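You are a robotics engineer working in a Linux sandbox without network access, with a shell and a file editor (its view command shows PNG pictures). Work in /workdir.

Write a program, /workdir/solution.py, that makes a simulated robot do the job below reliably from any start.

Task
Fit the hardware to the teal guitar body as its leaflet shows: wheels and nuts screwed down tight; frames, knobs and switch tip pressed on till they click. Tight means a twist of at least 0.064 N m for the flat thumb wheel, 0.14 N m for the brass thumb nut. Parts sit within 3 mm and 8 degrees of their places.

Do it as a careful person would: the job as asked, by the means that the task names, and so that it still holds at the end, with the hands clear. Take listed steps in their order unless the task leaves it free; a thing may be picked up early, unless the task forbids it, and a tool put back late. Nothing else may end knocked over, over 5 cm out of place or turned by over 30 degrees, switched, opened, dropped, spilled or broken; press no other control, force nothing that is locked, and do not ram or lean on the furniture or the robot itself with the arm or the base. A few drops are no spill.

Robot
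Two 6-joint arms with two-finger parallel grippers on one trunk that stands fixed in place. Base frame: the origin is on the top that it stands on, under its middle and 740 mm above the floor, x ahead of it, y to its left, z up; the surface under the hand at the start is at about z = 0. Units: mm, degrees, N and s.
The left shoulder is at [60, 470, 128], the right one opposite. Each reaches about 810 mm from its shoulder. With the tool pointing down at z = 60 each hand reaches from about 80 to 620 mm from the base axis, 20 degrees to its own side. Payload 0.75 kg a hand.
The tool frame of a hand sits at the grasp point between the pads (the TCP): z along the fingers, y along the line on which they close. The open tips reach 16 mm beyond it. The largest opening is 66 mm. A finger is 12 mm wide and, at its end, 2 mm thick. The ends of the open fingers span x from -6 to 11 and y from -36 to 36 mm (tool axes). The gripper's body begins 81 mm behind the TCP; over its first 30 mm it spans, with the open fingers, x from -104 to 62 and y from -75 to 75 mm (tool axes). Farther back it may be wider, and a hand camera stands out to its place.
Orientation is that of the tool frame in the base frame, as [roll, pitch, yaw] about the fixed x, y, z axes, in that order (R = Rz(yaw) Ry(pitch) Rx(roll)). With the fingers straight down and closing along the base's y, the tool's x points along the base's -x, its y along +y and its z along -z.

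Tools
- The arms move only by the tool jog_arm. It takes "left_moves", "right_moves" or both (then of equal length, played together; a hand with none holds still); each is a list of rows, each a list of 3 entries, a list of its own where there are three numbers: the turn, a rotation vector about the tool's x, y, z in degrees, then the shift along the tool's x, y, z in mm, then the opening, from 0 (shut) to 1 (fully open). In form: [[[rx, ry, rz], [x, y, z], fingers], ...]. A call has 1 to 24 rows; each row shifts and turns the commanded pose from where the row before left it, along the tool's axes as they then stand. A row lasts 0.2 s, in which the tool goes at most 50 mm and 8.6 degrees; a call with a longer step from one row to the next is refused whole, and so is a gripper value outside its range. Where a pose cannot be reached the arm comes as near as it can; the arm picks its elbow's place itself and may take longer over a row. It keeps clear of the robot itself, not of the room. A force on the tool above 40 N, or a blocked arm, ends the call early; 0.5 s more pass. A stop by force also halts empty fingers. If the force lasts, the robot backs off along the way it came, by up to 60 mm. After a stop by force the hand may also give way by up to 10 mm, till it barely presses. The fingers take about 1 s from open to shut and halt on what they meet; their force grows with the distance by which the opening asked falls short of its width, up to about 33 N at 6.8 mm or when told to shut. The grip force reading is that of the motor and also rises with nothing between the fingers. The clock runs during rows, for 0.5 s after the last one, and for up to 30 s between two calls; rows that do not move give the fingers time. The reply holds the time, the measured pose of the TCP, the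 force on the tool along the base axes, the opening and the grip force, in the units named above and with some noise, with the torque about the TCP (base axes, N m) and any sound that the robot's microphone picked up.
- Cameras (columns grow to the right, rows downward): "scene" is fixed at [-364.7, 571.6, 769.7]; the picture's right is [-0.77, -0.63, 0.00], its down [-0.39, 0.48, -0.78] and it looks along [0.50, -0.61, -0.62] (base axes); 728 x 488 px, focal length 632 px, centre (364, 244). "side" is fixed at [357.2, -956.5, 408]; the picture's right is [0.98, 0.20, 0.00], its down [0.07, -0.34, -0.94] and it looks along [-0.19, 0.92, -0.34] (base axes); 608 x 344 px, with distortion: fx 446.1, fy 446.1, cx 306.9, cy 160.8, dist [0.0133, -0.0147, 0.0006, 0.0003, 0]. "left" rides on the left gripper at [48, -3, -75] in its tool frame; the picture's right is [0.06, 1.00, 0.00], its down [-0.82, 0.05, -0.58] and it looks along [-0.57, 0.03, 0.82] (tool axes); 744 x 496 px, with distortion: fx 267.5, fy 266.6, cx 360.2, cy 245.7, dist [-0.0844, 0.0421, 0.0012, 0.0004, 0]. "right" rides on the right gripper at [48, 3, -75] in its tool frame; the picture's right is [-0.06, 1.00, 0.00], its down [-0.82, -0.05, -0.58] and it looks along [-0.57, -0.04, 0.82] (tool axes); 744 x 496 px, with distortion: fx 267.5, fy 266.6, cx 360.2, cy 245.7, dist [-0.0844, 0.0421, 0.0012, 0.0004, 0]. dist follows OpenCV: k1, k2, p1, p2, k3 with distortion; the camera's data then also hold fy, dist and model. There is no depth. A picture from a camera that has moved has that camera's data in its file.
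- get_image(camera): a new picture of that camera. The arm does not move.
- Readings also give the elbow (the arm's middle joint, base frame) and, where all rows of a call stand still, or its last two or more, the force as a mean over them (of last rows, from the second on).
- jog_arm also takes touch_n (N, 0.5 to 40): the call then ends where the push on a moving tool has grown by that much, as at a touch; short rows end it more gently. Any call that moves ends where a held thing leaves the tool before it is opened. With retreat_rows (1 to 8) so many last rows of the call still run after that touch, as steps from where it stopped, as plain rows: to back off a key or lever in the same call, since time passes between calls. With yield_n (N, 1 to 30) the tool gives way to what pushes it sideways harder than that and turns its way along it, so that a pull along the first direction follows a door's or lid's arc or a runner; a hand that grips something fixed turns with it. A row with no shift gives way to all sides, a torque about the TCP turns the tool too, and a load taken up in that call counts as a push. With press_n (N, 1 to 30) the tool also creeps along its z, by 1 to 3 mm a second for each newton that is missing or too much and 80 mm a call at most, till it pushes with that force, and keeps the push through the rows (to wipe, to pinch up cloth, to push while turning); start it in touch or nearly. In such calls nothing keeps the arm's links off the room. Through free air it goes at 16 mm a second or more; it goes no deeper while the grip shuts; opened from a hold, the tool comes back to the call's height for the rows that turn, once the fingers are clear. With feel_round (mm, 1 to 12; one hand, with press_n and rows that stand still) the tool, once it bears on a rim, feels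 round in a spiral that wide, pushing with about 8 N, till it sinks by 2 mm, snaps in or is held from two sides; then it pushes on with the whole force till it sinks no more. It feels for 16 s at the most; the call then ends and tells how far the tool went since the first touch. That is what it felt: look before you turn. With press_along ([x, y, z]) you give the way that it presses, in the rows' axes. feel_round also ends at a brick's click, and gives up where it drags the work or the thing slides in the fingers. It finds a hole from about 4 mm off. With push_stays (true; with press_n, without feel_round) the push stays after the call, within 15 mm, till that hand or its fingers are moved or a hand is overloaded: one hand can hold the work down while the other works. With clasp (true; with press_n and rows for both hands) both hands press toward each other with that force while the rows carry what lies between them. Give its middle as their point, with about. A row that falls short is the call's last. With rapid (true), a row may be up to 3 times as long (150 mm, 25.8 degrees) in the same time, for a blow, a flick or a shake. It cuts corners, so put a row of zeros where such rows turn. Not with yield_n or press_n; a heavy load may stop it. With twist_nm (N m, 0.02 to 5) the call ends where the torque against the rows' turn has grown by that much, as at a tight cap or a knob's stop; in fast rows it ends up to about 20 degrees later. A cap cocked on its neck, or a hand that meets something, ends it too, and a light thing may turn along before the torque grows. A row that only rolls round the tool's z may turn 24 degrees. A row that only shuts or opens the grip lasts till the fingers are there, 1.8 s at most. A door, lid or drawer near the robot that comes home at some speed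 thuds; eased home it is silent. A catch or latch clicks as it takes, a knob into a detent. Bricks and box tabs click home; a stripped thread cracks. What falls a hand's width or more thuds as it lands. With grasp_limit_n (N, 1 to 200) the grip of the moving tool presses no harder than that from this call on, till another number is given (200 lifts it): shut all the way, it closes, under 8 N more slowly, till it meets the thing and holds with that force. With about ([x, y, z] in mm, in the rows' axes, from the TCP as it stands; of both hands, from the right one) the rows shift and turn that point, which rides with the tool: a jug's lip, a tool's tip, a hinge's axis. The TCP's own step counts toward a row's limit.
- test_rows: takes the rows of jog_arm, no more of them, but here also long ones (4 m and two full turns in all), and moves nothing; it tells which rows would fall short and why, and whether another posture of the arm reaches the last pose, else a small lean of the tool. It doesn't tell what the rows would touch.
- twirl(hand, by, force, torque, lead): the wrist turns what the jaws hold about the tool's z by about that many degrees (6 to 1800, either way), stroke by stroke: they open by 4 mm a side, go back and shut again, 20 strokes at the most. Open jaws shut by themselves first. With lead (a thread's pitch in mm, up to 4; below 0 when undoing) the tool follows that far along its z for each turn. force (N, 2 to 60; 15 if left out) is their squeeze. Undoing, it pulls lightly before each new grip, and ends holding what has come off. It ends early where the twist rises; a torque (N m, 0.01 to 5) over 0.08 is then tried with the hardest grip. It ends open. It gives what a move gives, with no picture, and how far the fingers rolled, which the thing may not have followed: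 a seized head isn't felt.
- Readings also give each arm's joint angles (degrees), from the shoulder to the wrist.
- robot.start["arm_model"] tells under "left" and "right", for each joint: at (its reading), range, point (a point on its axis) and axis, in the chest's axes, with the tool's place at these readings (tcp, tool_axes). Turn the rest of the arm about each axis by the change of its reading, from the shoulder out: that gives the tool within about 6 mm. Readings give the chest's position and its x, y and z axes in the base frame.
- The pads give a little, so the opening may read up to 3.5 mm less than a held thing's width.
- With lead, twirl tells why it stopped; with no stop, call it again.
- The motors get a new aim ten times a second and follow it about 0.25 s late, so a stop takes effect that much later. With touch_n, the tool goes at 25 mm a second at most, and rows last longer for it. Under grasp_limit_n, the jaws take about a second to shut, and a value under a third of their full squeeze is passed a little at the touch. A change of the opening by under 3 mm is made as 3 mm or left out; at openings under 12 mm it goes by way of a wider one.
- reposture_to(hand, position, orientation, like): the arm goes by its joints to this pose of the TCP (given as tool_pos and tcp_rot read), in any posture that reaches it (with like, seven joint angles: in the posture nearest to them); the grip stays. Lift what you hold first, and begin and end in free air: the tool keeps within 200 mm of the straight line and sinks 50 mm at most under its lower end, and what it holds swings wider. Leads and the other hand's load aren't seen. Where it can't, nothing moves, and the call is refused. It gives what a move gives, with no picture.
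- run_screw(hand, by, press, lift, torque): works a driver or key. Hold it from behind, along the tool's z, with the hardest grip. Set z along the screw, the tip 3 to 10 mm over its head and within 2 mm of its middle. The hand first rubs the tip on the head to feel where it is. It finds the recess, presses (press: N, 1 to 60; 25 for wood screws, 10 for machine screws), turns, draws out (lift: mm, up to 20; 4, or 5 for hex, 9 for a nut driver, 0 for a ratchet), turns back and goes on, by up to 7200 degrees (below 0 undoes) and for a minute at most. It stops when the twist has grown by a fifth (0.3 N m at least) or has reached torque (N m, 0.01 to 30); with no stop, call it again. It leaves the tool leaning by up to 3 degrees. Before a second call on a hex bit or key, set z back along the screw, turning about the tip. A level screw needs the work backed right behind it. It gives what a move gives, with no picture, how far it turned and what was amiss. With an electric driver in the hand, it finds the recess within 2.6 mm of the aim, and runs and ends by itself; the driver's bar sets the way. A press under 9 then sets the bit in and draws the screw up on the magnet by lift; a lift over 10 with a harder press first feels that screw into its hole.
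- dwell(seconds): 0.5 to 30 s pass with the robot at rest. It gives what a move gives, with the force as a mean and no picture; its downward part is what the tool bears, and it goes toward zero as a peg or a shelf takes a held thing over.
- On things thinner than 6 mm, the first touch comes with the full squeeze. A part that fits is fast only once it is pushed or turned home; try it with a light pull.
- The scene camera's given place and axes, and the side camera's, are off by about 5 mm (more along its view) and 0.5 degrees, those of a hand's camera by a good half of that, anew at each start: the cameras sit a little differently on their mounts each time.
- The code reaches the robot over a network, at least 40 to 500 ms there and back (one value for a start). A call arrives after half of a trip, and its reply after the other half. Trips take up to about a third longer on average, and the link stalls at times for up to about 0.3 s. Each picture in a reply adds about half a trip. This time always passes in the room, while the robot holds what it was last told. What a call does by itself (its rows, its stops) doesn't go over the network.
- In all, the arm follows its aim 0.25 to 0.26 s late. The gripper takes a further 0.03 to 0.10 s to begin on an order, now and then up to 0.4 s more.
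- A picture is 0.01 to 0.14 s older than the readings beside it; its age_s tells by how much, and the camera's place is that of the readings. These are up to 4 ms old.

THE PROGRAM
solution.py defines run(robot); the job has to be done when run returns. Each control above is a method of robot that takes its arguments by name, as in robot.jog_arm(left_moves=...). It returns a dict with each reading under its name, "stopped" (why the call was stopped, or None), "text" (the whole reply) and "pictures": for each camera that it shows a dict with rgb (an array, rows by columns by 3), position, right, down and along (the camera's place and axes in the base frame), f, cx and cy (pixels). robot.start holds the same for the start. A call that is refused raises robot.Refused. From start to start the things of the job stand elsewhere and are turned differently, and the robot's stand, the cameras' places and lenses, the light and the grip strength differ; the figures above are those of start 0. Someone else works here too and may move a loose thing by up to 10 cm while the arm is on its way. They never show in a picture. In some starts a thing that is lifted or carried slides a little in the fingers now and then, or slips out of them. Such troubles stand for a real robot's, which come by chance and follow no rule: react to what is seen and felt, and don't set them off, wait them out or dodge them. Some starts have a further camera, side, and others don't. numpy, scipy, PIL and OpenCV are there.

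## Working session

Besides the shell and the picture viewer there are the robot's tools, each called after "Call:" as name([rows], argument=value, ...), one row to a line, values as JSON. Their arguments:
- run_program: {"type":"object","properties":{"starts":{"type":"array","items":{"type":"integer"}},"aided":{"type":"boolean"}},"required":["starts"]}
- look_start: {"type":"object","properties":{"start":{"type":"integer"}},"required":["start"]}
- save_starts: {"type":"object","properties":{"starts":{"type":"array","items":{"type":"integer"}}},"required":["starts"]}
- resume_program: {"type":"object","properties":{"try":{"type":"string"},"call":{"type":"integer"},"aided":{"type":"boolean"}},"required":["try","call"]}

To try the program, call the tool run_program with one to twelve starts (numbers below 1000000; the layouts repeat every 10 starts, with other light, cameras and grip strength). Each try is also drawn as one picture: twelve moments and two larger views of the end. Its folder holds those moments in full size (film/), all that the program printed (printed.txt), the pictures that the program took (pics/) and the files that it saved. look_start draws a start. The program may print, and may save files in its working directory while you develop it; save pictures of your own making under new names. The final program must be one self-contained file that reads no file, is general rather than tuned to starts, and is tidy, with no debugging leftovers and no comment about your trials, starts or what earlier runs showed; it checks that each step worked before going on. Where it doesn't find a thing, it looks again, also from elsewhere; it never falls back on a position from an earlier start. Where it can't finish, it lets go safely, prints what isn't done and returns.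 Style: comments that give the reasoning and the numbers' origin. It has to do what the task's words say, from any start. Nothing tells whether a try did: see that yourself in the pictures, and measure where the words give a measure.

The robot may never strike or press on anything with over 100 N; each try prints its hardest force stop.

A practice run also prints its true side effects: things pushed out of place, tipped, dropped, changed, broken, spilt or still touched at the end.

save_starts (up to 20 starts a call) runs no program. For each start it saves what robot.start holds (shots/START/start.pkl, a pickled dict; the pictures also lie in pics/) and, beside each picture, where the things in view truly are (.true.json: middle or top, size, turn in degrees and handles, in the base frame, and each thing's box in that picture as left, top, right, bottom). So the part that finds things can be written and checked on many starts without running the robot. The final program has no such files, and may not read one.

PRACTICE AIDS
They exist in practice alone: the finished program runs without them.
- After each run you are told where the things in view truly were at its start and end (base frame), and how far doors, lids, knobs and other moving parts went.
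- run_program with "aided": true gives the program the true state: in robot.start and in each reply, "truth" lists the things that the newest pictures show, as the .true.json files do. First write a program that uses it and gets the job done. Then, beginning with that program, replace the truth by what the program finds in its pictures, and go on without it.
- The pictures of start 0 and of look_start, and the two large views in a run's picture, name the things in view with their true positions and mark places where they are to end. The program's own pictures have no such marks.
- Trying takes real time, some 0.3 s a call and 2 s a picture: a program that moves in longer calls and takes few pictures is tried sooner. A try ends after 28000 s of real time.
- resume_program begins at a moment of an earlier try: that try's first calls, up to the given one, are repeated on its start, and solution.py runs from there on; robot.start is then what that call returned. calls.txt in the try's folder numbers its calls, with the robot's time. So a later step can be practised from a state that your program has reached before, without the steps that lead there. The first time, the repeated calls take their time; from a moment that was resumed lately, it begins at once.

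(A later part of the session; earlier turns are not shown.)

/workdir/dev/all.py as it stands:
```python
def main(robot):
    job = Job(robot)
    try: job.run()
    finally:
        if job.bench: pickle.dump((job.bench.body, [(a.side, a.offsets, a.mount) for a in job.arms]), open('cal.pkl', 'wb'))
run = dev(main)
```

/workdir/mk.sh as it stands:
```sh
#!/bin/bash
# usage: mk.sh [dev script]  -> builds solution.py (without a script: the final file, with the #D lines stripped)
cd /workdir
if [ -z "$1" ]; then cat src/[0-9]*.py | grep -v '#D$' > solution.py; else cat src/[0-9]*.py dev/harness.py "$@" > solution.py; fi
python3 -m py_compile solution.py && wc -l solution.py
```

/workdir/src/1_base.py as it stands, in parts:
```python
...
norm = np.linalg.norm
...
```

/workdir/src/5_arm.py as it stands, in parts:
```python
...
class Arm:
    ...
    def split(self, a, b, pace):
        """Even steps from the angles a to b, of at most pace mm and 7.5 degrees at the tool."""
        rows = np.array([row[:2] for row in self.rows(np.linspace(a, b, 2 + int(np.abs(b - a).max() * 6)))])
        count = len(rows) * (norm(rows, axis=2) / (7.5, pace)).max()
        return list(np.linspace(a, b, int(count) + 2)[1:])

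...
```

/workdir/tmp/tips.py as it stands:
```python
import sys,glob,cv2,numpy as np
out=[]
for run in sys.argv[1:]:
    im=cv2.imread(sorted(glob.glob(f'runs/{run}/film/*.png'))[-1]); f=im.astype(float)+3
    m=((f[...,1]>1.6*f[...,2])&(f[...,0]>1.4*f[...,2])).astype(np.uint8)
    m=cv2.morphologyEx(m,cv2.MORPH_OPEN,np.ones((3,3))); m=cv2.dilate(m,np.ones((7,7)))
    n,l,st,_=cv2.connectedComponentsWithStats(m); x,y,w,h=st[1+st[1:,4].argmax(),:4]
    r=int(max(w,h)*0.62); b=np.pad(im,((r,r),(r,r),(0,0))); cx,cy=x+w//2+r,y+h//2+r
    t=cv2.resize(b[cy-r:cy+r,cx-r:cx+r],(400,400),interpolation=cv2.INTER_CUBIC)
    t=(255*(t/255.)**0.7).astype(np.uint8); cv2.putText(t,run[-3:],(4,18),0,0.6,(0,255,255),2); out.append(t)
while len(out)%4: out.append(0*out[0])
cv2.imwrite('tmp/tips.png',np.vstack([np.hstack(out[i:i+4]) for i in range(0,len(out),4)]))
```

Call:
run_program(starts=[248,249,251,253,254,256,258,259])

```text
start 248: the program ran to its end; ended at 1537 s after 1123 calls; force stops 0; side effects: none; picture: runs/047_start248/film.png
truly, at the start (base frame, mm): silver pickup middle [96.0, 89.0, 17.0], turned -127.0 degrees; black pickup middle [95.0, 297.0, 17.0], turned -166.0 degrees; silver bridge middle [249.0, -443.0, 7.0], turned 172.0 degrees; black tailpiece middle [247.0, -293.0, 6.0], turned 143.0 degrees; black switch ring middle [516.0, 269.0, 16.0], turned -63.0 degrees; white pickguard middle [467.0, 361.0, 16.0], turned -63.0 degrees; cream pickup frame middle [262.0, 274.0, 5.0], turned -91.0 degrees; cream pickup frame middle [375.0, 327.0, 5.0], turned 6.0 degrees; flat thumb wheel middle [332.0, -317.0, 15.0], turned -87.0 degrees; brass thumb nut middle [519.0, -317.0, 6.0], turned 167.0 degrees; flat thumb wheel middle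 [387.0, -314.0, 15.0], turned -87.0 degrees; brass thumb nut middle [384.0, -447.0, 12.0], turned -165.0 degrees; gold guitar knob middle [27.0, -160.0, 8.0], turned 134.0 degrees; gold guitar knob middle [124.0, -153.0, 8.0], turned -51.0 degrees; black guitar knob middle [172.0, -267.0, 8.0], turned -52.0 degrees; black guitar knob middle [63.0, -291.0, 8.0], turned 115.0 degrees
truly, at the end (base frame, mm): silver pickup middle [341.0, 28.0, 41.0], turned 90.0 degrees; black pickup middle [340.0, -58.0, 41.0], turned 91.0 degrees; silver bridge middle [340.0, -105.0, 59.0], turned 90.0 degrees; black tailpiece middle [339.0, -152.0, 51.0], turned 90.0 degrees; black switch ring middle [430.0, 99.0, 44.0], turned 131.0 degrees; white pickguard middle [264.0, 43.0, 51.0], turned -90.0 degrees; cream pickup frame middle [340.0, 28.0, 47.0], turned -91.0 degrees; cream pickup frame middle [340.0, -58.0, 47.0], turned -88.0 degrees; flat thumb wheel middle [303.0, -104.0, 49.0], turned -50.0 degrees; brass thumb nut middle [299.0, -152.0, 63.0], turned -161.0 degrees; flat thumb wheel middle [377.0, -104.0, 49.0], turned -65.0 degrees; brass thumb nut middle [381.0, -152.0, 63.0], turned -161.0 degrees; gold guitar knob middle [230.0, -94.0, 52.0], turned 14.0 degrees; gold guitar knob middle [250.0, -48.0, 52.0], turned 52.0 degrees; black guitar knob middle [233.0, -143.0, 52.0], turned -37.0 degrees; black guitar knob middle [257.0, -188.0, 52.0], turned 130.0 degrees

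start 249: the program ran to its end; ended at 1457 s after 1207 calls; force stops 0; side effects: none; picture: runs/047_start249/film.png
truly, at the start (base frame, mm): silver pickup middle [64.0, 274.0, 17.0], turned 21.0 degrees; black pickup middle [87.0, 90.0, 17.0], turned -35.0 degrees; silver bridge middle [501.0, -380.0, 7.0], turned 24.0 degrees; black tailpiece middle [116.0, -132.0, 6.0], turned 70.0 degrees; black switch ring middle [504.0, 258.0, 16.0], turned -111.0 degrees; white pickguard middle [540.0, 356.0, 16.0], turned -111.0 degrees; cream pickup frame middle [289.0, 255.0, 5.0], turned 94.0 degrees; cream pickup frame middle [240.0, 384.0, 5.0], turned 112.0 degrees; flat thumb wheel middle [334.0, -330.0, 15.0], turned -93.0 degrees; brass thumb nut middle [319.0, -426.0, 12.0], turned 142.0 degrees; flat thumb wheel middle [389.0, -333.0, 15.0], turned -93.0 degrees; brass thumb nut middle [387.0, -266.0, 6.0], turned -103.0 degrees; gold guitar knob middle [257.0, -292.0, 8.0], turned -178.0 degrees; gold guitar knob middle [303.0, -266.0, 8.0], turned -24.0 degrees; black guitar knob middle [478.0, -459.0, 8.0], turned -63.0 degrees; black guitar knob middle [140.0, -280.0, 8.0], turned -59.0 degrees
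truly, at the end (base frame, mm): silver pickup middle [338.0, 27.0, 41.0], turned 89.0 degrees; black pickup middle [337.0, -60.0, 41.0], turned 91.0 degrees; silver bridge middle [338.0, -105.0, 59.0], turned 89.0 degrees; black tailpiece middle [336.0, -154.0, 51.0], turned 89.0 degrees; black switch ring middle [430.0, 96.0, 44.0], turned 158.0 degrees; white pickguard middle [263.0, 41.0, 51.0], turned -91.0 degrees; cream pickup frame middle [339.0, 26.0, 47.0], turned 89.0 degrees; cream pickup frame middle [338.0, -60.0, 47.0], turned -88.0 degrees; flat thumb wheel middle [300.0, -105.0, 49.0], turned -64.0 degrees; brass thumb nut middle [378.0, -154.0, 63.0], turned -142.0 degrees; flat thumb wheel middle [374.0, -106.0, 49.0], turned -65.0 degrees; brass thumb nut middle [296.0, -153.0, 63.0], turned -103.0 degrees; gold guitar knob middle [248.0, -49.0, 52.0], turned -164.0 degrees; gold guitar knob middle [227.0, -94.0, 52.0], turned -44.0 degrees; black guitar knob middle [230.0, -143.0, 52.0], turned 10.0 degrees; black guitar knob middle [253.0, -189.0, 52.0], turned -74.0 degrees

start 251: the program ran to its end; ended at 1887 s after 1449 calls; force stops 0; side effects: none; picture: runs/047_start251/film.png
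truly, at the start (base frame, mm): silver pickup middle [317.0, 229.0, 17.0], turned -28.0 degrees; black pickup middle [203.0, 268.0, 17.0], turned -9.0 degrees; silver bridge middle [135.0, -20.0, 7.0], turned 168.0 degrees; black tailpiece middle [255.0, -274.0, 6.0], turned -74.0 degrees; black switch ring middle [450.0, 240.0, 16.0], turned -90.0 degrees; white pickguard middle [448.0, 345.0, 16.0], turned -90.0 degrees; cream pickup frame middle [558.0, 315.0, 5.0], turned 170.0 degrees; cream pickup frame middle [293.0, 336.0, 5.0], turned -142.0 degrees; flat thumb wheel middle [355.0, -311.0, 15.0], turned -92.0 degrees; brass thumb nut middle [544.0, -246.0, 6.0], turned -36.0 degrees; flat thumb wheel middle [410.0, -313.0, 15.0], turned -92.0 degrees; brass thumb nut middle [72.0, -254.0, 6.0], turned 99.0 degrees; gold guitar knob middle [604.0, -350.0, 8.0], turned -155.0 degrees; gold guitar knob middle [47.0, -192.0, 8.0], turned -124.0 degrees; black guitar knob middle [133.0, -267.0, 8.0], turned -155.0 degrees; black guitar knob middle [521.0, -364.0, 8.0], turned -93.0 degrees
truly, at the end (base frame, mm): silver pickup middle [336.0, 24.0, 41.0], turned 89.0 degrees; black pickup middle [335.0, -62.0, 41.0], turned -89.0 degrees; silver bridge middle [335.0, -109.0, 59.0], turned -91.0 degrees; black tailpiece middle [334.0, -157.0, 51.0], turned 90.0 degrees; black switch ring middle [428.0, 92.0, 44.0], turned -45.0 degrees; white pickguard middle [261.0, 39.0, 51.0], turned -92.0 degrees; cream pickup frame middle [336.0, -62.0, 47.0], turned -88.0 degrees; cream pickup frame middle [337.0, 24.0, 47.0], turned -91.0 degrees; flat thumb wheel middle [372.0, -109.0, 49.0], turned -70.0 degrees; brass thumb nut middle [375.0, -157.0, 63.0],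 turned 45.0 degrees; flat thumb wheel middle [298.0, -108.0, 49.0], turned -53.0 degrees; brass thumb nut middle [293.0, -156.0, 63.0], turned 40.0 degrees; gold guitar knob middle [246.0, -51.0, 52.0], turned 30.0 degrees; gold guitar knob middle [225.0, -97.0, 52.0], turned -136.0 degrees; black guitar knob middle [251.0, -191.0, 52.0], turned -156.0 degrees; black guitar knob middle [227.0, -146.0, 52.0], turned -49.0 degrees

start 253: the program ran to its end; ended at 1416 s after 1077 calls; force stops 0; side effects: none; picture: runs/047_start253/film.png
truly, at the start (base frame, mm): silver pickup middle [136.0, 221.0, 17.0], turned -84.0 degrees; black pickup middle [259.0, 302.0, 17.0], turned -7.0 degrees; silver bridge middle [537.0, -322.0, 7.0], turned -69.0 degrees; black tailpiece middle [242.0, -353.0, 6.0], turned -96.0 degrees; black switch ring middle [434.0, 235.0, 16.0], turned -93.0 degrees; white pickguard middle [438.0, 340.0, 16.0], turned -93.0 degrees; cream pickup frame middle [345.0, 242.0, 5.0], turned -91.0 degrees; cream pickup frame middle [566.0, 279.0, 5.0], turned 84.0 degrees; flat thumb wheel middle [365.0, -305.0, 15.0], turned -90.0 degrees; brass thumb nut middle [283.0, -399.0, 6.0], turned 103.0 degrees; flat thumb wheel middle [420.0, -305.0, 15.0], turned -90.0 degrees; brass thumb nut middle [231.0, -453.0, 6.0], turned 74.0 degrees; gold guitar knob middle [133.0, -142.0, 8.0], turned 61.0 degrees; gold guitar knob middle [291.0, -302.0, 8.0], turned -88.0 degrees; black guitar knob middle [9.0, -281.0, 8.0], turned -73.0 degrees; black guitar knob middle [36.0, -175.0, 8.0], turned -143.0 degrees
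truly, at the end (base frame, mm): silver pickup middle [339.0, 27.0, 41.0], turned -91.0 degrees; black pickup middle [337.0, -60.0, 41.0], turned -89.0 degrees; silver bridge middle [336.0, -106.0, 59.0], turned -91.0 degrees; black tailpiece middle [337.0, -155.0, 51.0], turned -91.0 degrees; black switch ring middle [430.0, 95.0, 44.0], turned -68.0 degrees; white pickguard middle [263.0, 42.0, 51.0], turned -92.0 degrees; cream pickup frame middle [338.0, -60.0, 47.0], turned 92.0 degrees; cream pickup frame middle [339.0, 26.0, 47.0], turned 89.0 degrees; flat thumb wheel middle [374.0, -106.0, 49.0], turned -66.0 degrees; brass thumb nut middle [296.0, -153.0, 63.0], turned 127.0 degrees; flat thumb wheel middle [300.0, -105.0, 49.0], turned -51.0 degrees; brass thumb nut middle [378.0, -154.0, 63.0], turned 98.0 degrees; gold guitar knob middle [227.0, -94.0, 52.0], turned -33.0 degrees; gold guitar knob middle [248.0, -49.0, 52.0], turned -59.0 degrees; black guitar knob middle [253.0, -189.0, 52.0], turned -94.0 degrees; black guitar knob middle [230.0, -143.0, 52.0], turned -144.0 degrees

start 254: the program ran to its end; ended at 1516 s after 1047 calls; force stops 0; side effects: none; picture: runs/047_start254/film.png
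truly, at the start (base frame, mm): silver pickup middle [112.0, 203.0, 17.0], turned 78.0 degrees; black pickup middle [263.0, 373.0, 17.0], turned -59.0 degrees; silver bridge middle [294.0, -290.0, 7.0], turned -63.0 degrees; black tailpiece middle [551.0, -361.0, 6.0], turned 5.0 degrees; black switch ring middle [479.0, 267.0, 16.0], turned -116.0 degrees; white pickguard middle [524.0, 362.0, 16.0], turned -116.0 degrees; cream pickup frame middle [354.0, 309.0, 5.0], turned 6.0 degrees; cream pickup frame middle [218.0, 280.0, 5.0], turned 65.0 degrees; flat thumb wheel middle [381.0, -333.0, 15.0], turned -91.0 degrees; brass thumb nut middle [206.0, -387.0, 6.0], turned 111.0 degrees; flat thumb wheel middle [436.0, -333.0, 15.0], turned -91.0 degrees; brass thumb nut middle [437.0, -433.0, 12.0], turned 139.0 degrees; gold guitar knob middle [118.0, -204.0, 8.0], turned 89.0 degrees; gold guitar knob middle [45.0, -307.0, 8.0], turned 28.0 degrees; black guitar knob middle [311.0, -416.0, 8.0], turned 12.0 degrees; black guitar knob middle [152.0, -317.0, 8.0], turned 23.0 degrees
truly, at the end (base frame, mm): silver pickup middle [340.0, 28.0, 41.0], turned -90.0 degrees; black pickup middle [339.0, -59.0, 41.0], turned 91.0 degrees; silver bridge middle [339.0, -105.0, 59.0], turned -90.0 degrees; black tailpiece middle [339.0, -153.0, 51.0], turned 90.0 degrees; black switch ring middle [430.0, 97.0, 44.0], turned 139.0 degrees; white pickguard middle [264.0, 42.0, 51.0], turned -90.0 degrees; cream pickup frame middle [339.0, -58.0, 47.0], turned -89.0 degrees; cream pickup frame middle [340.0, 28.0, 47.0], turned 90.0 degrees; flat thumb wheel middle [376.0, -105.0, 49.0], turned -66.0 degrees; brass thumb nut middle [380.0, -153.0, 63.0], turned 110.0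 degrees; flat thumb wheel middle [302.0, -104.0, 49.0], turned -53.0 degrees; brass thumb nut middle [298.0, -152.0, 63.0], turned 121.0 degrees; gold guitar knob middle [249.0, -48.0, 52.0], turned 179.0 degrees; gold guitar knob middle [229.0, -94.0, 52.0], turned 89.0 degrees; black guitar knob middle [232.0, -143.0, 52.0], turned 71.0 degrees; black guitar knob middle [256.0, -188.0, 52.0], turned 37.0 degrees

start 256: the program ran to its end; ended at 1588 s after 1196 calls; force stops 0; side effects: none; picture: runs/047_start256/film.png
truly, at the start (base frame, mm): silver pickup middle [227.0, 369.0, 17.0], turned 91.0 degrees; black pickup middle [566.0, 329.0, 17.0], turned 13.0 degrees; silver bridge middle [89.0, -123.0, 7.0], turned 156.0 degrees; black tailpiece middle [322.0, -268.0, 6.0], turned -101.0 degrees; black switch ring middle [367.0, 238.0, 16.0], turned -116.0 degrees; white pickguard middle [411.0, 333.0, 16.0], turned -116.0 degrees; cream pickup frame middle [113.0, 111.0, 5.0], turned -130.0 degrees; cream pickup frame middle [69.0, 235.0, 5.0], turned -50.0 degrees; flat thumb wheel middle [362.0, -347.0, 15.0], turned -82.0 degrees; brass thumb nut middle [516.0, -291.0, 6.0], turned -20.0 degrees; flat thumb wheel middle [416.0, -339.0, 15.0], turned -82.0 degrees; brass thumb nut middle [556.0, -419.0, 6.0], turned -85.0 degrees; gold guitar knob middle [155.0, -223.0, 8.0], turned -96.0 degrees; gold guitar knob middle [285.0, -445.0, 8.0], turned -165.0 degrees; black guitar knob middle [27.0, -316.0, 8.0], turned 139.0 degrees; black guitar knob middle [267.0, -354.0, 8.0], turned -40.0 degrees
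truly, at the end (base frame, mm): silver pickup middle [339.0, 27.0, 41.0], turned 90.0 degrees; black pickup middle [339.0, -59.0, 41.0], turned 90.0 degrees; silver bridge middle [337.0, -106.0, 59.0], turned 90.0 degrees; black tailpiece middle [337.0, -154.0, 51.0], turned -91.0 degrees; black switch ring middle [430.0, 96.0, 44.0], turned -40.0 degrees; white pickguard middle [264.0, 42.0, 51.0], turned -91.0 degrees; cream pickup frame middle [338.0, -59.0, 47.0], turned -90.0 degrees; cream pickup frame middle [339.0, 27.0, 47.0], turned 91.0 degrees; flat thumb wheel middle [375.0, -106.0, 49.0], turned -68.0 degrees; brass thumb nut middle [378.0, -154.0, 63.0], turned 110.0 degrees; flat thumb wheel middle [301.0, -105.0, 49.0], turned -49.0 degrees; brass thumb nut middle [296.0, -153.0, 63.0], turned -46.0 degrees; gold guitar knob middle [248.0, -48.0, 52.0], turned -93.0 degrees; gold guitar knob middle [228.0, -94.0, 52.0], turned -90.0 degrees; black guitar knob middle [254.0, -188.0, 52.0], turned 150.0 degrees; black guitar knob middle [230.0, -143.0, 52.0], turned 2.0 degrees

start 258: the program ran to its end; ended at 1758 s after 1158 calls; force stops 0; side effects: none; picture: runs/047_start258/film.png
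truly, at the start (base frame, mm): silver pickup middle [96.0, 89.0, 17.0], turned -127.0 degrees; black pickup middle [95.0, 297.0, 17.0], turned -166.0 degrees; silver bridge middle [249.0, -443.0, 7.0], turned 172.0 degrees; black tailpiece middle [247.0, -293.0, 6.0], turned 143.0 degrees; black switch ring middle [516.0, 269.0, 16.0], turned -63.0 degrees; white pickguard middle [467.0, 361.0, 16.0], turned -63.0 degrees; cream pickup frame middle [262.0, 274.0, 5.0], turned -91.0 degrees; cream pickup frame middle [375.0, 327.0, 5.0], turned 6.0 degrees; flat thumb wheel middle [332.0, -317.0, 15.0], turned -87.0 degrees; brass thumb nut middle [519.0, -317.0, 6.0], turned 167.0 degrees; flat thumb wheel middle [387.0, -314.0, 15.0], turned -87.0 degrees; brass thumb nut middle [384.0, -447.0, 12.0], turned -165.0 degrees; gold guitar knob middle [27.0, -160.0, 8.0], turned 134.0 degrees; gold guitar knob middle [124.0, -153.0, 8.0], turned -51.0 degrees; black guitar knob middle [172.0, -267.0, 8.0], turned -52.0 degrees; black guitar knob middle [63.0, -291.0, 8.0], turned 115.0 degrees
truly, at the end (base frame, mm): silver pickup middle [339.0, 28.0, 41.0], turned 90.0 degrees; black pickup middle [339.0, -58.0, 41.0], turned 91.0 degrees; silver bridge middle [340.0, -105.0, 59.0], turned 90.0 degrees; black tailpiece middle [339.0, -153.0, 51.0], turned 90.0 degrees; black switch ring middle [430.0, 98.0, 44.0], turned -21.0 degrees; white pickguard middle [264.0, 42.0, 51.0], turned -90.0 degrees; cream pickup frame middle [340.0, 28.0, 47.0], turned -90.0 degrees; cream pickup frame middle [339.0, -58.0, 47.0], turned -88.0 degrees; flat thumb wheel middle [302.0, -104.0, 49.0], turned -53.0 degrees; brass thumb nut middle [298.0, -152.0, 63.0], turned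 -162.0 degrees; flat thumb wheel middle [376.0, -104.0, 49.0], turned -67.0 degrees; brass thumb nut middle [380.0, -152.0, 63.0], turned -155.0 degrees; gold guitar knob middle [229.0, -94.0, 52.0], turned 164.0 degrees; gold guitar knob middle [249.0, -48.0, 52.0], turned 52.0 degrees; black guitar knob middle [232.0, -143.0, 52.0], turned -53.0 degrees; black guitar knob middle [256.0, -188.0, 52.0], turned 147.0 degrees

start 259: the program ran to its end; ended at 1602 s after 1065 calls; force stops 0; side effects: none; picture: runs/047_start259/film.png
truly, at the start (base frame, mm): silver pickup middle [64.0, 274.0, 17.0], turned 21.0 degrees; black pickup middle [87.0, 90.0, 17.0], turned -35.0 degrees; silver bridge middle [501.0, -380.0, 7.0], turned 24.0 degrees; black tailpiece middle [116.0, -132.0, 6.0], turned 70.0 degrees; black switch ring middle [504.0, 258.0, 16.0], turned -111.0 degrees; white pickguard middle [540.0, 356.0, 16.0], turned -111.0 degrees; cream pickup frame middle [289.0, 255.0, 5.0], turned 94.0 degrees; cream pickup frame middle [240.0, 384.0, 5.0], turned 112.0 degrees; flat thumb wheel middle [334.0, -330.0, 15.0], turned -93.0 degrees; brass thumb nut middle [319.0, -426.0, 12.0], turned 142.0 degrees; flat thumb wheel middle [389.0, -333.0, 15.0], turned -93.0 degrees; brass thumb nut middle [387.0, -266.0, 6.0], turned -103.0 degrees; gold guitar knob middle [257.0, -292.0, 8.0], turned -178.0 degrees; gold guitar knob middle [303.0, -266.0, 8.0], turned -24.0 degrees; black guitar knob middle [478.0, -459.0, 8.0], turned -63.0 degrees; black guitar knob middle [140.0, -280.0, 8.0], turned -59.0 degrees
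truly, at the end (base frame, mm): silver pickup middle [338.0, 28.0, 41.0], turned 89.0 degrees; black pickup middle [338.0, -59.0, 41.0], turned 91.0 degrees; silver bridge middle [337.0, -106.0, 59.0], turned 89.0 degrees; black tailpiece middle [337.0, -154.0, 51.0], turned 89.0 degrees; black switch ring middle [429.0, 97.0, 44.0], turned -26.0 degrees; white pickguard middle [264.0, 42.0, 51.0], turned -91.0 degrees; cream pickup frame middle [339.0, 27.0, 47.0], turned 89.0 degrees; cream pickup frame middle [338.0, -59.0, 47.0], turned -88.0 degrees; flat thumb wheel middle [301.0, -105.0, 49.0], turned -64.0 degrees; brass thumb nut middle [378.0, -153.0, 63.0], turned -145.0 degrees; flat thumb wheel middle [375.0, -105.0, 49.0], turned -70.0 degrees; brass thumb nut middle [296.0, -153.0, 63.0], turned -106.0 degrees; gold guitar knob middle [248.0, -48.0, 52.0], turned -119.0 degrees; gold guitar knob middle [228.0, -94.0, 52.0], turned 5.0 degrees; black guitar knob middle [231.0, -143.0, 52.0], turned 55.0 degrees; black guitar knob middle [254.0, -188.0, 52.0], turned -70.0 degrees
```

```bash
cd /workdir; for d in runs/047_start*; do echo "$d printed: $(wc -c < $d/printed.txt) $(cmp $d/solution.py solution.py && echo same)"; done; cat runs/04[67]_start*/calls.txt | cut -d' ' -f4- | sed 's/[0-9]\+/N/g' | sort | uniq -c | sort -rn | head -20; python3 tmp/tips.py $(cd runs; ls -d 047_start*); cat runs/047_start251/pics/$(ls runs/047_start251/pics | grep json | sed -n 100p) | head -c 600
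```

```text
runs/047_start248 printed: 0 same
runs/047_start249 printed: 0 same
runs/047_start251 printed: 0 same
runs/047_start253 printed: 0 same
runs/047_start254 printed: 0 same
runs/047_start256 printed: 0 same
runs/047_start258 printed: 0 same
runs/047_start259 printed: 0 same
  13105 jog_arm
   3138 get_image
   2147 test_rows
     32 dwell
      3 reposture_to
{"position": [146.1, -64.0, 207.3], "right": [-0.0407, 0.9985, 0.0377], "down": [0.9574, 0.0282, 0.2875], "along": [0.286, 0.0478, -0.957], "f": 267.5, "cx": 360.2, "cy": 245.7, "fy": 266.6, "dist": [-0.0844, 0.0421, 0.0012, 0.0004, 0], "model": "radial", "age_s": 0.024}
```

View /workdir/tmp/tips.png

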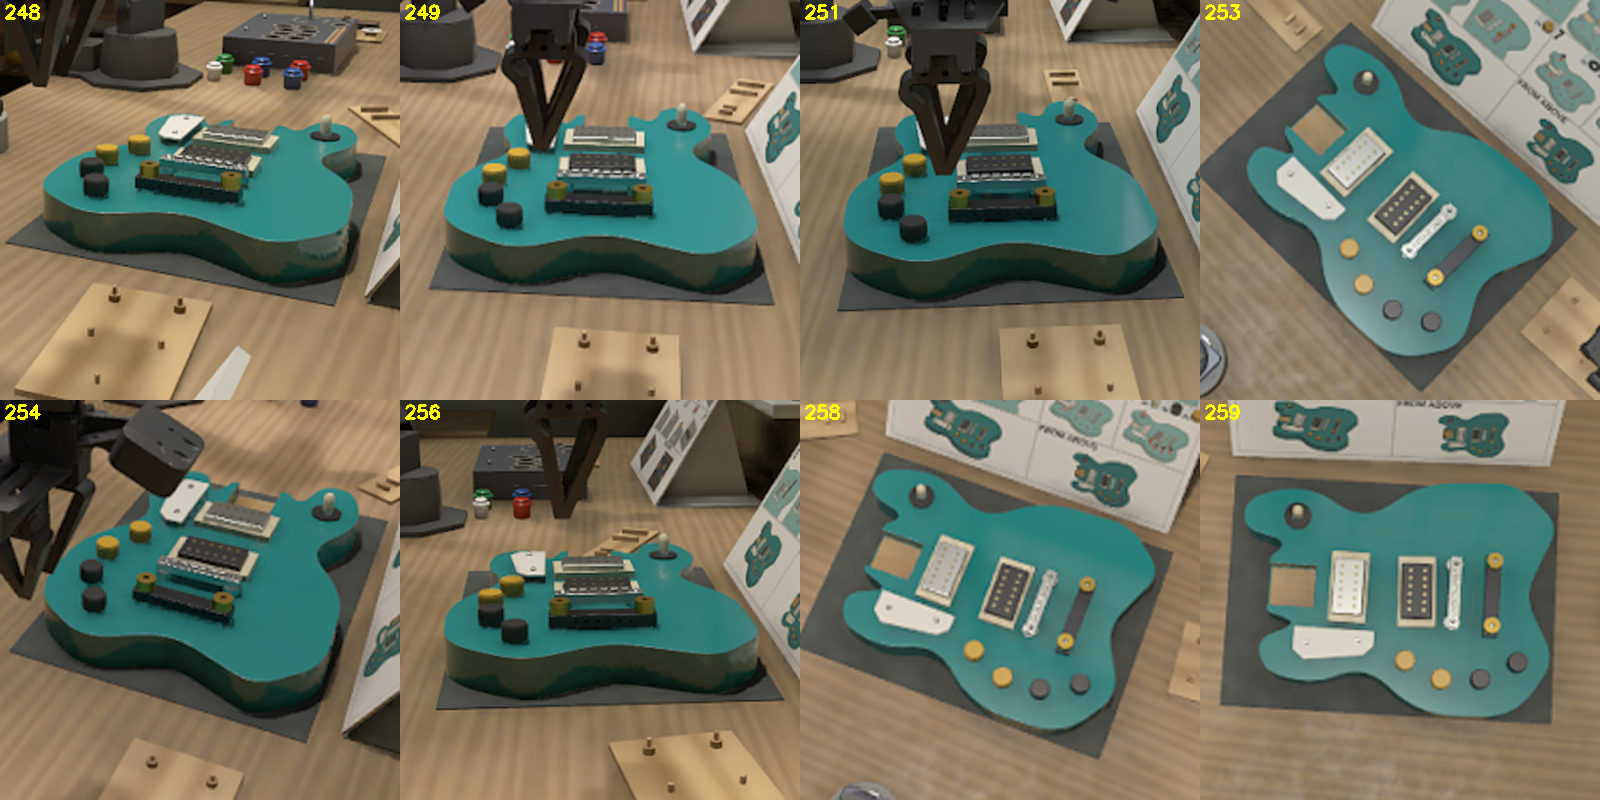

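```bash
cd /workdir && cat > tmp/episodes.py <<'EOF'
import sys,glob,json,numpy as np
def episodes(run):
    P=[]
    for f in glob.glob(f'runs/{run}/pics/*.json'):
        n,side=f.split('/')[-1][:-5].split('_')[:2]
        if side in('left','right') and 'true' not in f:
            d=json.load(open(f)); P.append((int(n),side,np.array(d['position']),np.array(d['along']),f[:-5]+'.png'))
    P.sort(key=lambda p:p[0])
    calls={int(l.split()[0]):(float(l.split()[1]),l.split()[3]) for l in open(f'runs/{run}/calls.txt')}
    high=[p[2][2]>180 and p[3][2]<-0.6 for p in P]
    # the first close look ends the opening scan
    first=next(i for i,p in enumerate(P) if i>30 and p[2][2]<150)
    i=first; out=[]
    while i<len(P):
        j=i
        while j<len(P) and high[j] and (j==i or np.linalg.norm(P[j][2]-P[j-1][2])>25): j+=1
        if j-i>=4: out.append((i,j))
        i=max(j,i+1)
    return P,calls,out
if __name__=='__main__':
    for run in sys.argv[1:]:
        P,calls,out=episodes(run)
        for i,j in out:
            jogs=sum(calls[k][1]=='jog_arm' for k in range(P[i-1][0],P[i][0]))
            print(run[-3:],'t=%4.0f'%calls[P[i][0]][0],'views',j-i,'around',np.round(np.mean([p[2][:2] for p in P[i:i+5]],0)),'| before:',[tuple(int(v) for v in p[2]) for p in P[i-2:i]],'jogs',jogs,'| after',tuple(int(v) for v in P[j][2]))
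EOF
python3 tmp/episodes.py $(cd runs; ls -d 04[67]_start*); echo; python3 tmp/episodes.py 045_start231 045_start236 045_start238 2>&1 | tail -12
```

```text
240 t= 308 views 7 around [311.  32.] | before: [(293, 20, 168), (294, 22, 160)] jogs 2 | after (279, 10, 227)
240 t= 413 views 5 around [301. 108.] | before: [(183, 270, 143), (183, 268, 124)] jogs 12 | after (312, 190, 155)
240 t= 703 views 5 around [  87. -303.] | before: [(420, -84, 142), (138, -299, 123)] jogs 1 | after (53, -303, 147)
240 t= 797 views 5 around [ 100. -268.] | before: [(70, -305, 150), (70, -303, 128)] jogs 10 | after (74, -270, 141)
240 t= 816 views 5 around [  95. -264.] | before: [(76, -269, 220), (74, -270, 141)] jogs 1 | after (161, -262, 132)
240 t=1339 views 5 around [ 172. -300.] | before: [(259, 85, 167), (238, -329, 136)] jogs 5 | after (164, -276, 138)
241 t= 726 views 5 around [ 119. -160.] | before: [(153, -31, 147), (152, -30, 125)] jogs 8 | after (140, -131, 139)
243 t= 217 views 5 around [226. 307.] | before: [(302, 25, 166), (261, 312, 165)] jogs 2 | after (195, 361, 163)
243 t=1168 views 5 around [ 290. -372.] | before: [(283, -371, 134), (276, -373, 123)] jogs 2 | after (371, -381, 138)
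243 t=1223 views 5 around [ 256. -375.] | before: [(371, -381, 138), (373, -375, 117)] jogs 10 | after (261, -275, 70)
243 t=1254 views 5 around [ 254. -376.] | before: [(261, -275, 70), (298, -421, 136)] jogs 1 | after (263, -277, 72)
244 t= 716 views 5 around [ 503. -334.] | before: [(553, -318, 135), (547, -312, 116)] jogs 15 | after (624, -323, 137)
245 t= 640 views 5 around [ 126. -191.] | before: [(176, -83, 115), (178, -82, 96)] jogs 11 | after (120, -222, 137)
246 t= 842 views 5 around [ 106. -174.] | before: [(164, -85, 106), (163, -85, 85)] jogs 9 | after (101, -188, 147)
247 t= 242 views 5 around [ 98. 230.] | before: [(128, 95, 94), (127, 98, 73)] jogs 8 | after (73, 239, 164)
247 t=1413 views 5 around [ 133. -118.] | before: [(412, 82, 176), (126, -106, 139)] jogs 2 | after (105, -159, 144)
248 t= 299 views 5 around [115. 300.] | before: [(81, 318, 162), (82, 313, 146)] jogs 9 | after (127, 306, 167)
248 t=1292 views 5 around [ 460. -300.] | before: [(528, -251, 139), (525, -252, 125)] jogs 8 | after (558, -377, 68)
249 t= 190 views 5 around [102. 281.] | before: [(68, 261, 163), (66, 260, 146)] jogs 4 | after (91, 304, 156)
249 t=1103 views 17 around [ 120. -357.] | before: [(100, -379, 140), (99, -377, 121)] jogs 2 | after (464, -325, 242)
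249 t=1138 views 6 around [ 333. -327.] | before: [(514, -328, 215), (484, -324, 235)] jogs 1 | after (114, -324, 239)
249 t=1158 views 14 around [ 102. -195.] | before: [(202, -327, 241), (136, -327, 243)] jogs 1 | after (47, 277, 240)
249 t=1208 views 4 around [106.  55.] | before: [(135, 279, 241), (69, 278, 239)] jogs 1 | after (119, -355, 143)
249 t=1260 views 5 around [ 125. -321.] | before: [(104, -380, 141), (104, -377, 121)] jogs 8 | after (161, -322, 141)
251 t= 671 views 5 around [130. -60.] | before: [(151, -31, 148), (152, -28, 126)] jogs 13 | after (147, -52, 146)
251 t=1445 views 17 around [135.  62.] | before: [(134, 61, 138), (126, 49, 137)] jogs 1 | after (456, -339, 247)
251 t=1486 views 6 around [ 327. -336.] | before: [(508, -342, 218), (479, -338, 241)] jogs 1 | after (109, -324, 247)
251 t=1512 views 18 around [ 102. -203.] | before: [(196, -332, 250), (131, -333, 248)] jogs 1 | after (137, 46, 147)
251 t=1575 views 17 around [133.  61.] | before: [(126, 46, 231), (137, 46, 147)] jogs 1 | after (457, -338, 249)
251 t=1615 views 6 around [ 327. -336.] | before: [(508, -341, 215), (479, -338, 240)] jogs 1 | after (108, -325, 248)
251 t=1641 views 14 around [ 102. -203.] | before: [(196, -333, 248), (131, -333, 248)] jogs 1 | after (49, 280, 232)
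251 t=1702 views 4 around [119. 140.] | before: [(137, 279, 234), (71, 279, 233)] jogs 1 | after (205, 74, 123)
253 t=1133 views 5 around [ 253. -373.] | before: [(282, -371, 134), (280, -373, 115)] jogs 7 | after (261, -278, 72)
256 t= 775 views 5 around [  94. -115.] | before: [(295, -150, 180), (163, -86, 105)] jogs 2 | after (84, -118, 155)
256 t= 811 views 5 around [135.   1.] | before: [(84, -118, 155), (83, -117, 133)] jogs 8 | after (124, -1, 156)
258 t= 338 views 5 around [113. 301.] | before: [(82, 313, 162), (82, 317, 147)] jogs 8 | after (128, 309, 165)
258 t=1417 views 5 around [ 459. -258.] | before: [(468, -258, 135), (470, -257, 114)] jogs 6 | after (528, -257, 141)
258 t=1466 views 5 around [ 462. -302.] | before: [(528, -257, 141), (525, -252, 122)] jogs 8 | after (454, -281, 130)
259 t= 236 views 5 around [105. 283.] | before: [(68, 262, 161), (67, 264, 146)] jogs 7 | after (95, 304, 155)
259 t=1331 views 5 around [ 130. -325.] | before: [(105, -378, 139), (102, -378, 121)] jogs 8 | after (173, -322, 140)
259 t=1440 views 5 around [147.   8.] | before: [(134, 11, 132), (138, -7, 142)] jogs 1 | after (122, -50, 159)

236 t= 461 views 5 around [121. 123.] | before: [(355, 25, 172), (181, 46, 94)] jogs 6 | after (149, 143, 95)
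236 t=1016 views 5 around [  96. -157.] | before: [(159, -72, 98), (160, -73, 80)] jogs 11 | after (156, -120, 112)
236 t=1313 views 5 around [ 469. -294.] | before: [(537, -282, 145), (538, -277, 124)] jogs 2 | after (545, -299, 141)
236 t=1670 views 7 around [302. -60.] | before: [(270, 86, 152), (270, 83, 168)] jogs 2 | after (465, -329, 243)
236 t=1693 views 6 around [ 334. -324.] | before: [(511, -326, 217), (488, -328, 236)] jogs 1 | after (113, -312, 247)
236 t=1728 views 18 around [ 102. -188.] | before: [(201, -319, 248), (136, -318, 250)] jogs 1 | after (560, 352, 168)
236 t=1799 views 24 around [346. 302.] | before: [(560, 352, 168), (497, 305, 187)] jogs 1 | after (142, -271, 140)
238 t= 272 views 5 around [110. 301.] | before: [(79, 315, 162), (82, 314, 147)] jogs 8 | after (126, 310, 166)
238 t= 362 views 7 around [296. -55.] | before: [(302, 25, 174), (301, 28, 161)] jogs 7 | after (465, -326, 234)
238 t= 381 views 13 around [ 336. -329.] | before: [(516, -326, 212), (488, -325, 225)] jogs 2 | after (460, 287, 243)
238 t= 416 views 7 around [330. 284.] | before: [(510, 285, 221), (483, 287, 232)] jogs 1 | after (47, 278, 240)
238 t= 442 views 4 around [154. 208.] | before: [(133, 282, 242), (69, 282, 240)] jogs 4 | after (363, 403, 142)
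```

```bash
cd /workdir && cat > tmp/ep2.py <<'EOF'
import sys,cv2
exec(open('tmp/episodes.py').read().split("if __name__")[0])
def sheet(items,cols=4,w=400):
    out=[]
    for run,p,t in items:
        im=cv2.imread(p[4]); im=(255*(im/255.)**0.75).astype(np.uint8); im=cv2.resize(im[:400,72:672],(w,w*2//3),interpolation=cv2.INTER_AREA)
        cv2.putText(im,f'{run[-3:]} t={t:.0f} {p[1][0]} #{p[0]}',(4,18),0,0.55,(0,255,255),2); out.append(im)
    while len(out)%cols: out.append(0*out[0])
    cv2.imwrite('tmp/ep.png',np.vstack([np.hstack(out[i:i+cols]) for i in range(0,len(out),cols)]))
if __name__=='__main__':
    items=[]
    for a in sys.argv[1:]:
        run,t0,t1=a.split(':'); P,calls,_=episodes(run)
        items+=[(run,p,calls[p[0]][0]) for p in P if float(t0)<=calls[p[0]][0]<=float(t1)]
    print(len(items)); sheet(items[:24])
EOF
python3 tmp/ep2.py 047_start251:1395:1453 047_start251:1560:1578 047_start251:1715:1760
```

```text
Traceback (most recent call last):
  File "/workdir/tmp/ep2.py", line 14, in <module>
    items+=[(run,p,calls[p[0]][0]) for p in P if float(t0)<=calls[p[0]][0]<=float(t1)]
                                                            ~~~~~^^^^^^
KeyError: 0
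```

View /workdir/tmp/ep.png

```text
The path /workdir/tmp/ep.png does not exist. Please provide a valid path.
```

```bash
cd /workdir && python3 - <<'EOF'
exec(open('tmp/episodes.py').read().split("if __name__")[0])
P,calls,_=episodes('047_start251')
print(len(P),sum(c[1]=='get_image' for c in calls.values()),[p[0] for p in P[:12]],[p[0] for p in P[-4:]],[k for k,c in calls.items() if c[1]=='get_image'][:12],[k for k,c in calls.items() if c[1]=='get_image'][-4:])
EOF
```

```text
276 275 [0, 0, 2, 4, 5, 7, 8, 11, 18, 21, 25, 28] [1486, 1495, 1497, 1499] [2, 4, 5, 7, 8, 10, 11, 16, 19, 22, 25, 28] [1421, 1430, 1432, 1434]
```

```bash
cd /workdir && python3 - <<'EOF'
s=open('tmp/episodes.py').read()
s=s.replace("""    high=[""","""    nums=sorted({int(f.split('/')[-1].split('_')[0]) for f in glob.glob(f'runs/{run}/pics/*.json')}-{0})
    gets=[k for k,c in calls.items() if c[1]=='get_image']; assert len(nums)==len(gets),(len(nums),len(gets))
    to=dict(zip(nums,gets)); P=[(to[p[0]],)+p[1:] for p in P if p[0]]
    high=[""")
open('tmp/episodes.py','w').write(s)
EOF
python3 tmp/episodes.py $(cd runs; ls -d 04[67]_start*) | cut -c1-150
```

```text
240 t= 268 views 7 around [311.  32.] | before: [(293, 20, 168), (294, 22, 160)] jogs 6 | after (279, 10, 227)
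240 t= 365 views 5 around [301. 108.] | before: [(183, 270, 143), (183, 268, 124)] jogs 12 | after (312, 190, 155)
240 t= 662 views 5 around [  87. -303.] | before: [(420, -84, 142), (138, -299, 123)] jogs 2 | after (53, -303, 147)
240 t= 728 views 5 around [ 100. -268.] | before: [(70, -305, 150), (70, -303, 128)] jogs 11 | after (74, -270, 141)
240 t= 754 views 5 around [  95. -264.] | before: [(76, -269, 220), (74, -270, 141)] jogs 1 | after (161, -262, 132)
240 t=1269 views 5 around [ 172. -300.] | before: [(259, 85, 167), (238, -329, 136)] jogs 2 | after (164, -276, 138)
241 t= 664 views 5 around [ 119. -160.] | before: [(153, -31, 147), (152, -30, 125)] jogs 9 | after (140, -131, 139)
243 t= 189 views 5 around [226. 307.] | before: [(302, 25, 166), (261, 312, 165)] jogs 1 | after (195, 361, 163)
243 t=1091 views 5 around [ 290. -372.] | before: [(283, -371, 134), (276, -373, 123)] jogs 1 | after (371, -381, 138)
243 t=1135 views 5 around [ 256. -375.] | before: [(371, -381, 138), (373, -375, 117)] jogs 11 | after (261, -275, 70)
243 t=1174 views 5 around [ 254. -376.] | before: [(261, -275, 70), (298, -421, 136)] jogs 1 | after (263, -277, 72)
244 t= 651 views 5 around [ 503. -334.] | before: [(553, -318, 135), (547, -312, 116)] jogs 13 | after (624, -323, 137)
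245 t= 586 views 5 around [ 126. -191.] | before: [(176, -83, 115), (178, -82, 96)] jogs 10 | after (120, -222, 137)
246 t= 774 views 5 around [ 106. -174.] | before: [(164, -85, 106), (163, -85, 85)] jogs 11 | after (101, -188, 147)
247 t= 210 views 5 around [ 98. 230.] | before: [(128, 95, 94), (127, 98, 73)] jogs 10 | after (73, 239, 164)
247 t=1342 views 5 around [ 133. -118.] | before: [(412, 82, 176), (126, -106, 139)] jogs 1 | after (105, -159, 144)
248 t= 258 views 5 around [115. 300.] | before: [(81, 318, 162), (82, 313, 146)] jogs 9 | after (127, 306, 167)
248 t=1214 views 5 around [ 460. -300.] | before: [(528, -251, 139), (525, -252, 125)] jogs 9 | after (558, -377, 68)
249 t= 163 views 5 around [102. 281.] | before: [(68, 261, 163), (66, 260, 146)] jogs 9 | after (91, 304, 156)
249 t=1048 views 17 around [ 120. -357.] | before: [(100, -379, 140), (99, -377, 121)] jogs 4 | after (464, -325, 242)
249 t=1101 views 6 around [ 333. -327.] | before: [(514, -328, 215), (484, -324, 235)] jogs 1 | after (114, -324, 239)
249 t=1112 views 14 around [ 102. -195.] | before: [(202, -327, 241), (136, -327, 243)] jogs 1 | after (47, 277, 240)
249 t=1144 views 4 around [106.  55.] | before: [(135, 279, 241), (69, 278, 239)] jogs 1 | after (119, -355, 143)
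249 t=1192 views 5 around [ 125. -321.] | before: [(104, -380, 141), (104, -377, 121)] jogs 9 | after (161, -322, 141)
251 t= 614 views 5 around [130. -60.] | before: [(151, -31, 148), (152, -28, 126)] jogs 10 | after (147, -52, 146)
251 t=1384 views 17 around [135.  62.] | before: [(134, 61, 138), (126, 49, 137)] jogs 1 | after (456, -339, 247)
251 t=1441 views 6 around [ 327. -336.] | before: [(508, -342, 218), (479, -338, 241)] jogs 1 | after (109, -324, 247)
251 t=1453 views 18 around [ 102. -203.] | before: [(196, -332, 250), (131, -333, 248)] jogs 1 | after (137, 46, 147)
251 t=1512 views 17 around [133.  61.] | before: [(126, 46, 231), (137, 46, 147)] jogs 1 | after (457, -338, 249)
251 t=1569 views 6 around [ 327. -336.] | before: [(508, -341, 215), (479, -338, 240)] jogs 1 | after (108, -325, 248)
251 t=1581 views 14 around [ 102. -203.] | before: [(196, -333, 248), (131, -333, 248)] jogs 1 | after (49, 280, 232)
251 t=1615 views 4 around [119. 140.] | before: [(137, 279, 234), (71, 279, 233)] jogs 1 | after (205, 74, 123)
253 t=1059 views 5 around [ 253. -373.] | before: [(282, -371, 134), (280, -373, 115)] jogs 9 | after (261, -278, 72)
256 t= 715 views 5 around [  94. -115.] | before: [(295, -150, 180), (163, -86, 105)] jogs 2 | after (84, -118, 155)
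256 t= 755 views 5 around [135.   1.] | before: [(84, -118, 155), (83, -117, 133)] jogs 9 | after (124, -1, 156)
258 t= 291 views 5 around [113. 301.] | before: [(82, 313, 162), (82, 317, 147)] jogs 9 | after (128, 309, 165)
258 t=1331 views 5 around [ 459. -258.] | before: [(468, -258, 135), (470, -257, 114)] jogs 7 | after (528, -257, 141)
258 t=1373 views 5 around [ 462. -302.] | before: [(528, -257, 141), (525, -252, 122)] jogs 9 | after (454, -281, 130)
259 t= 197 views 5 around [105. 283.] | before: [(68, 262, 161), (67, 264, 146)] jogs 9 | after (95, 304, 155)
259 t=1245 views 5 around [ 130. -325.] | before: [(105, -378, 139), (102, -378, 121)] jogs 9 | after (173, -322, 140)
259 t=1354 views 5 around [147.   8.] | before: [(134, 11, 132), (138, -7, 142)] jogs 1 | after (122, -50, 159)
```

```bash
cd /workdir && python3 tmp/ep2.py 047_start251:1350:1392 047_start251:1505:1514 047_start251:1630:1680 047_start259:1335:1357 047_start259:1365:1385
```

```text
20
```

View /workdir/tmp/ep.png

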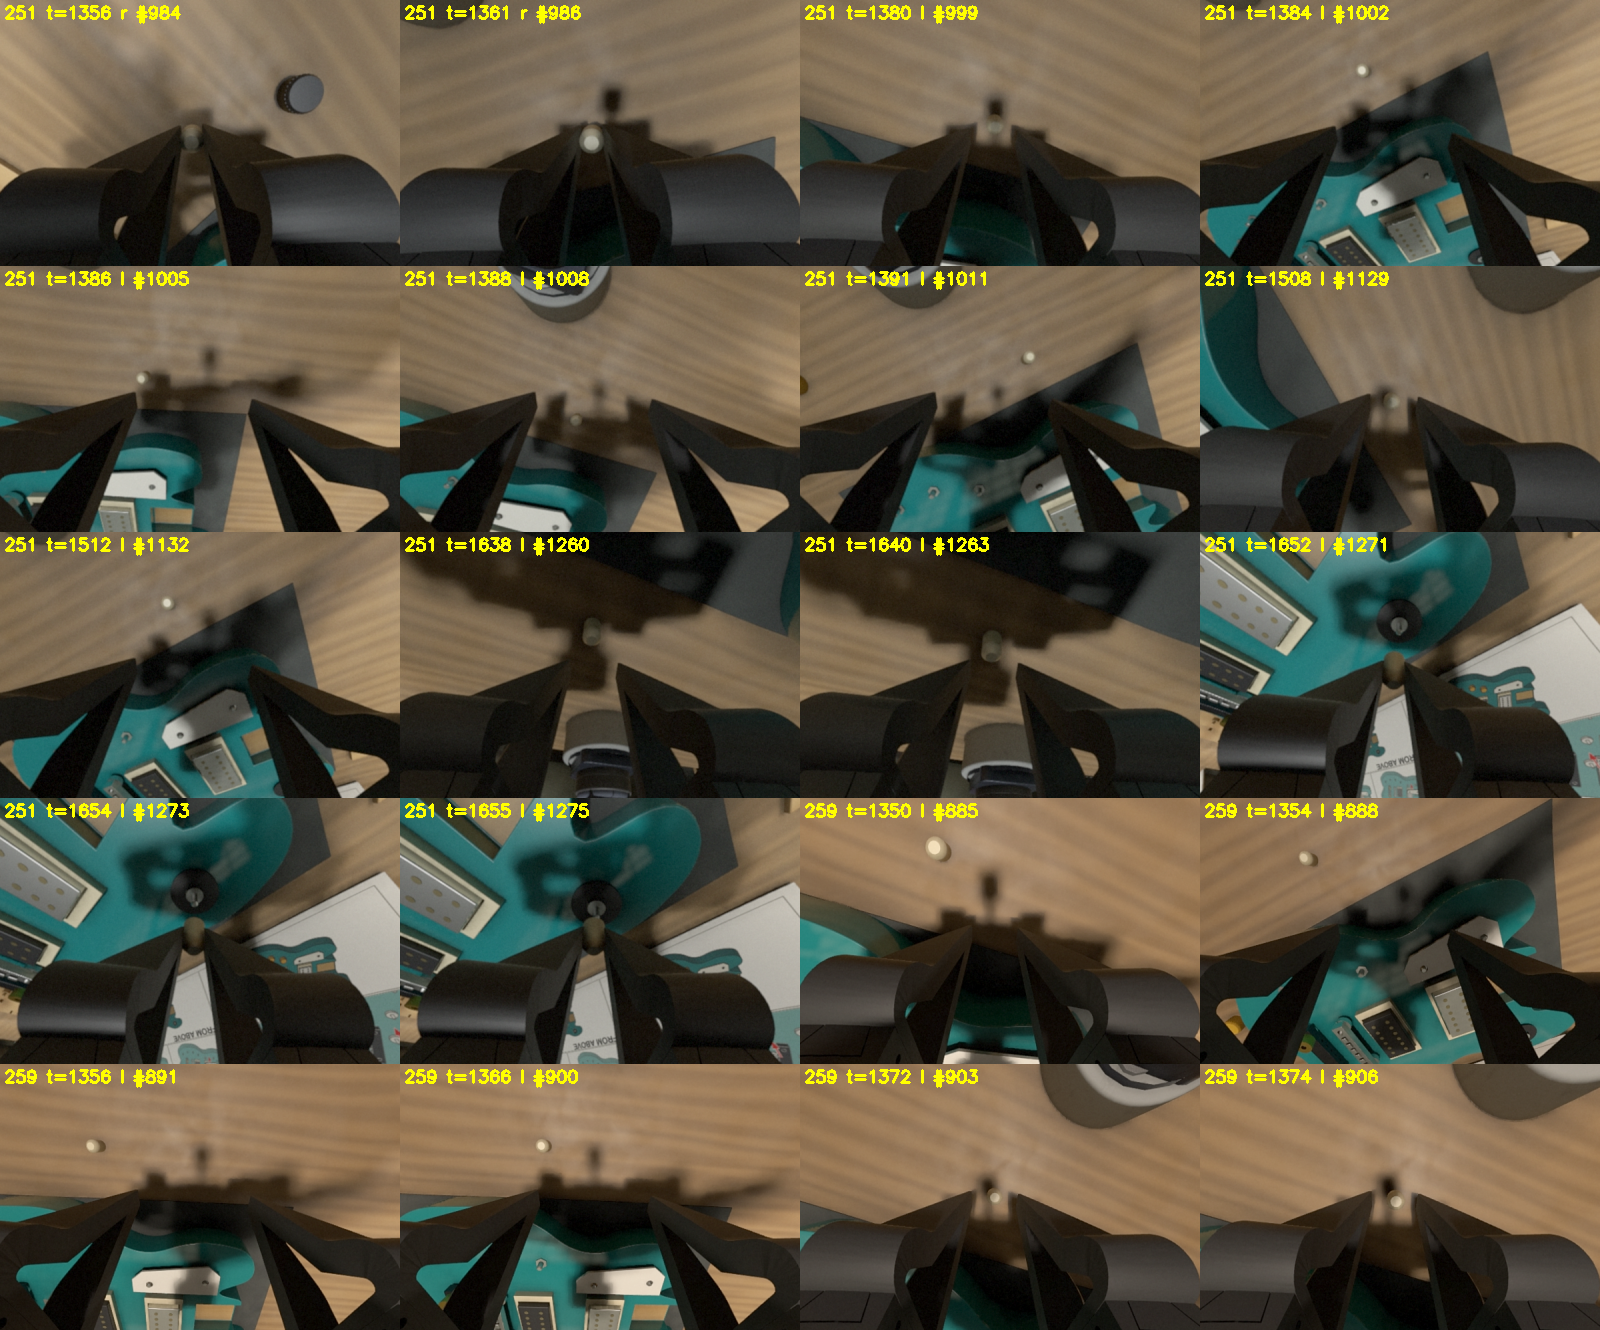

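```bash
cd /workdir; ./mk.sh dev/all.py
```

```text
2742 solution.py
```

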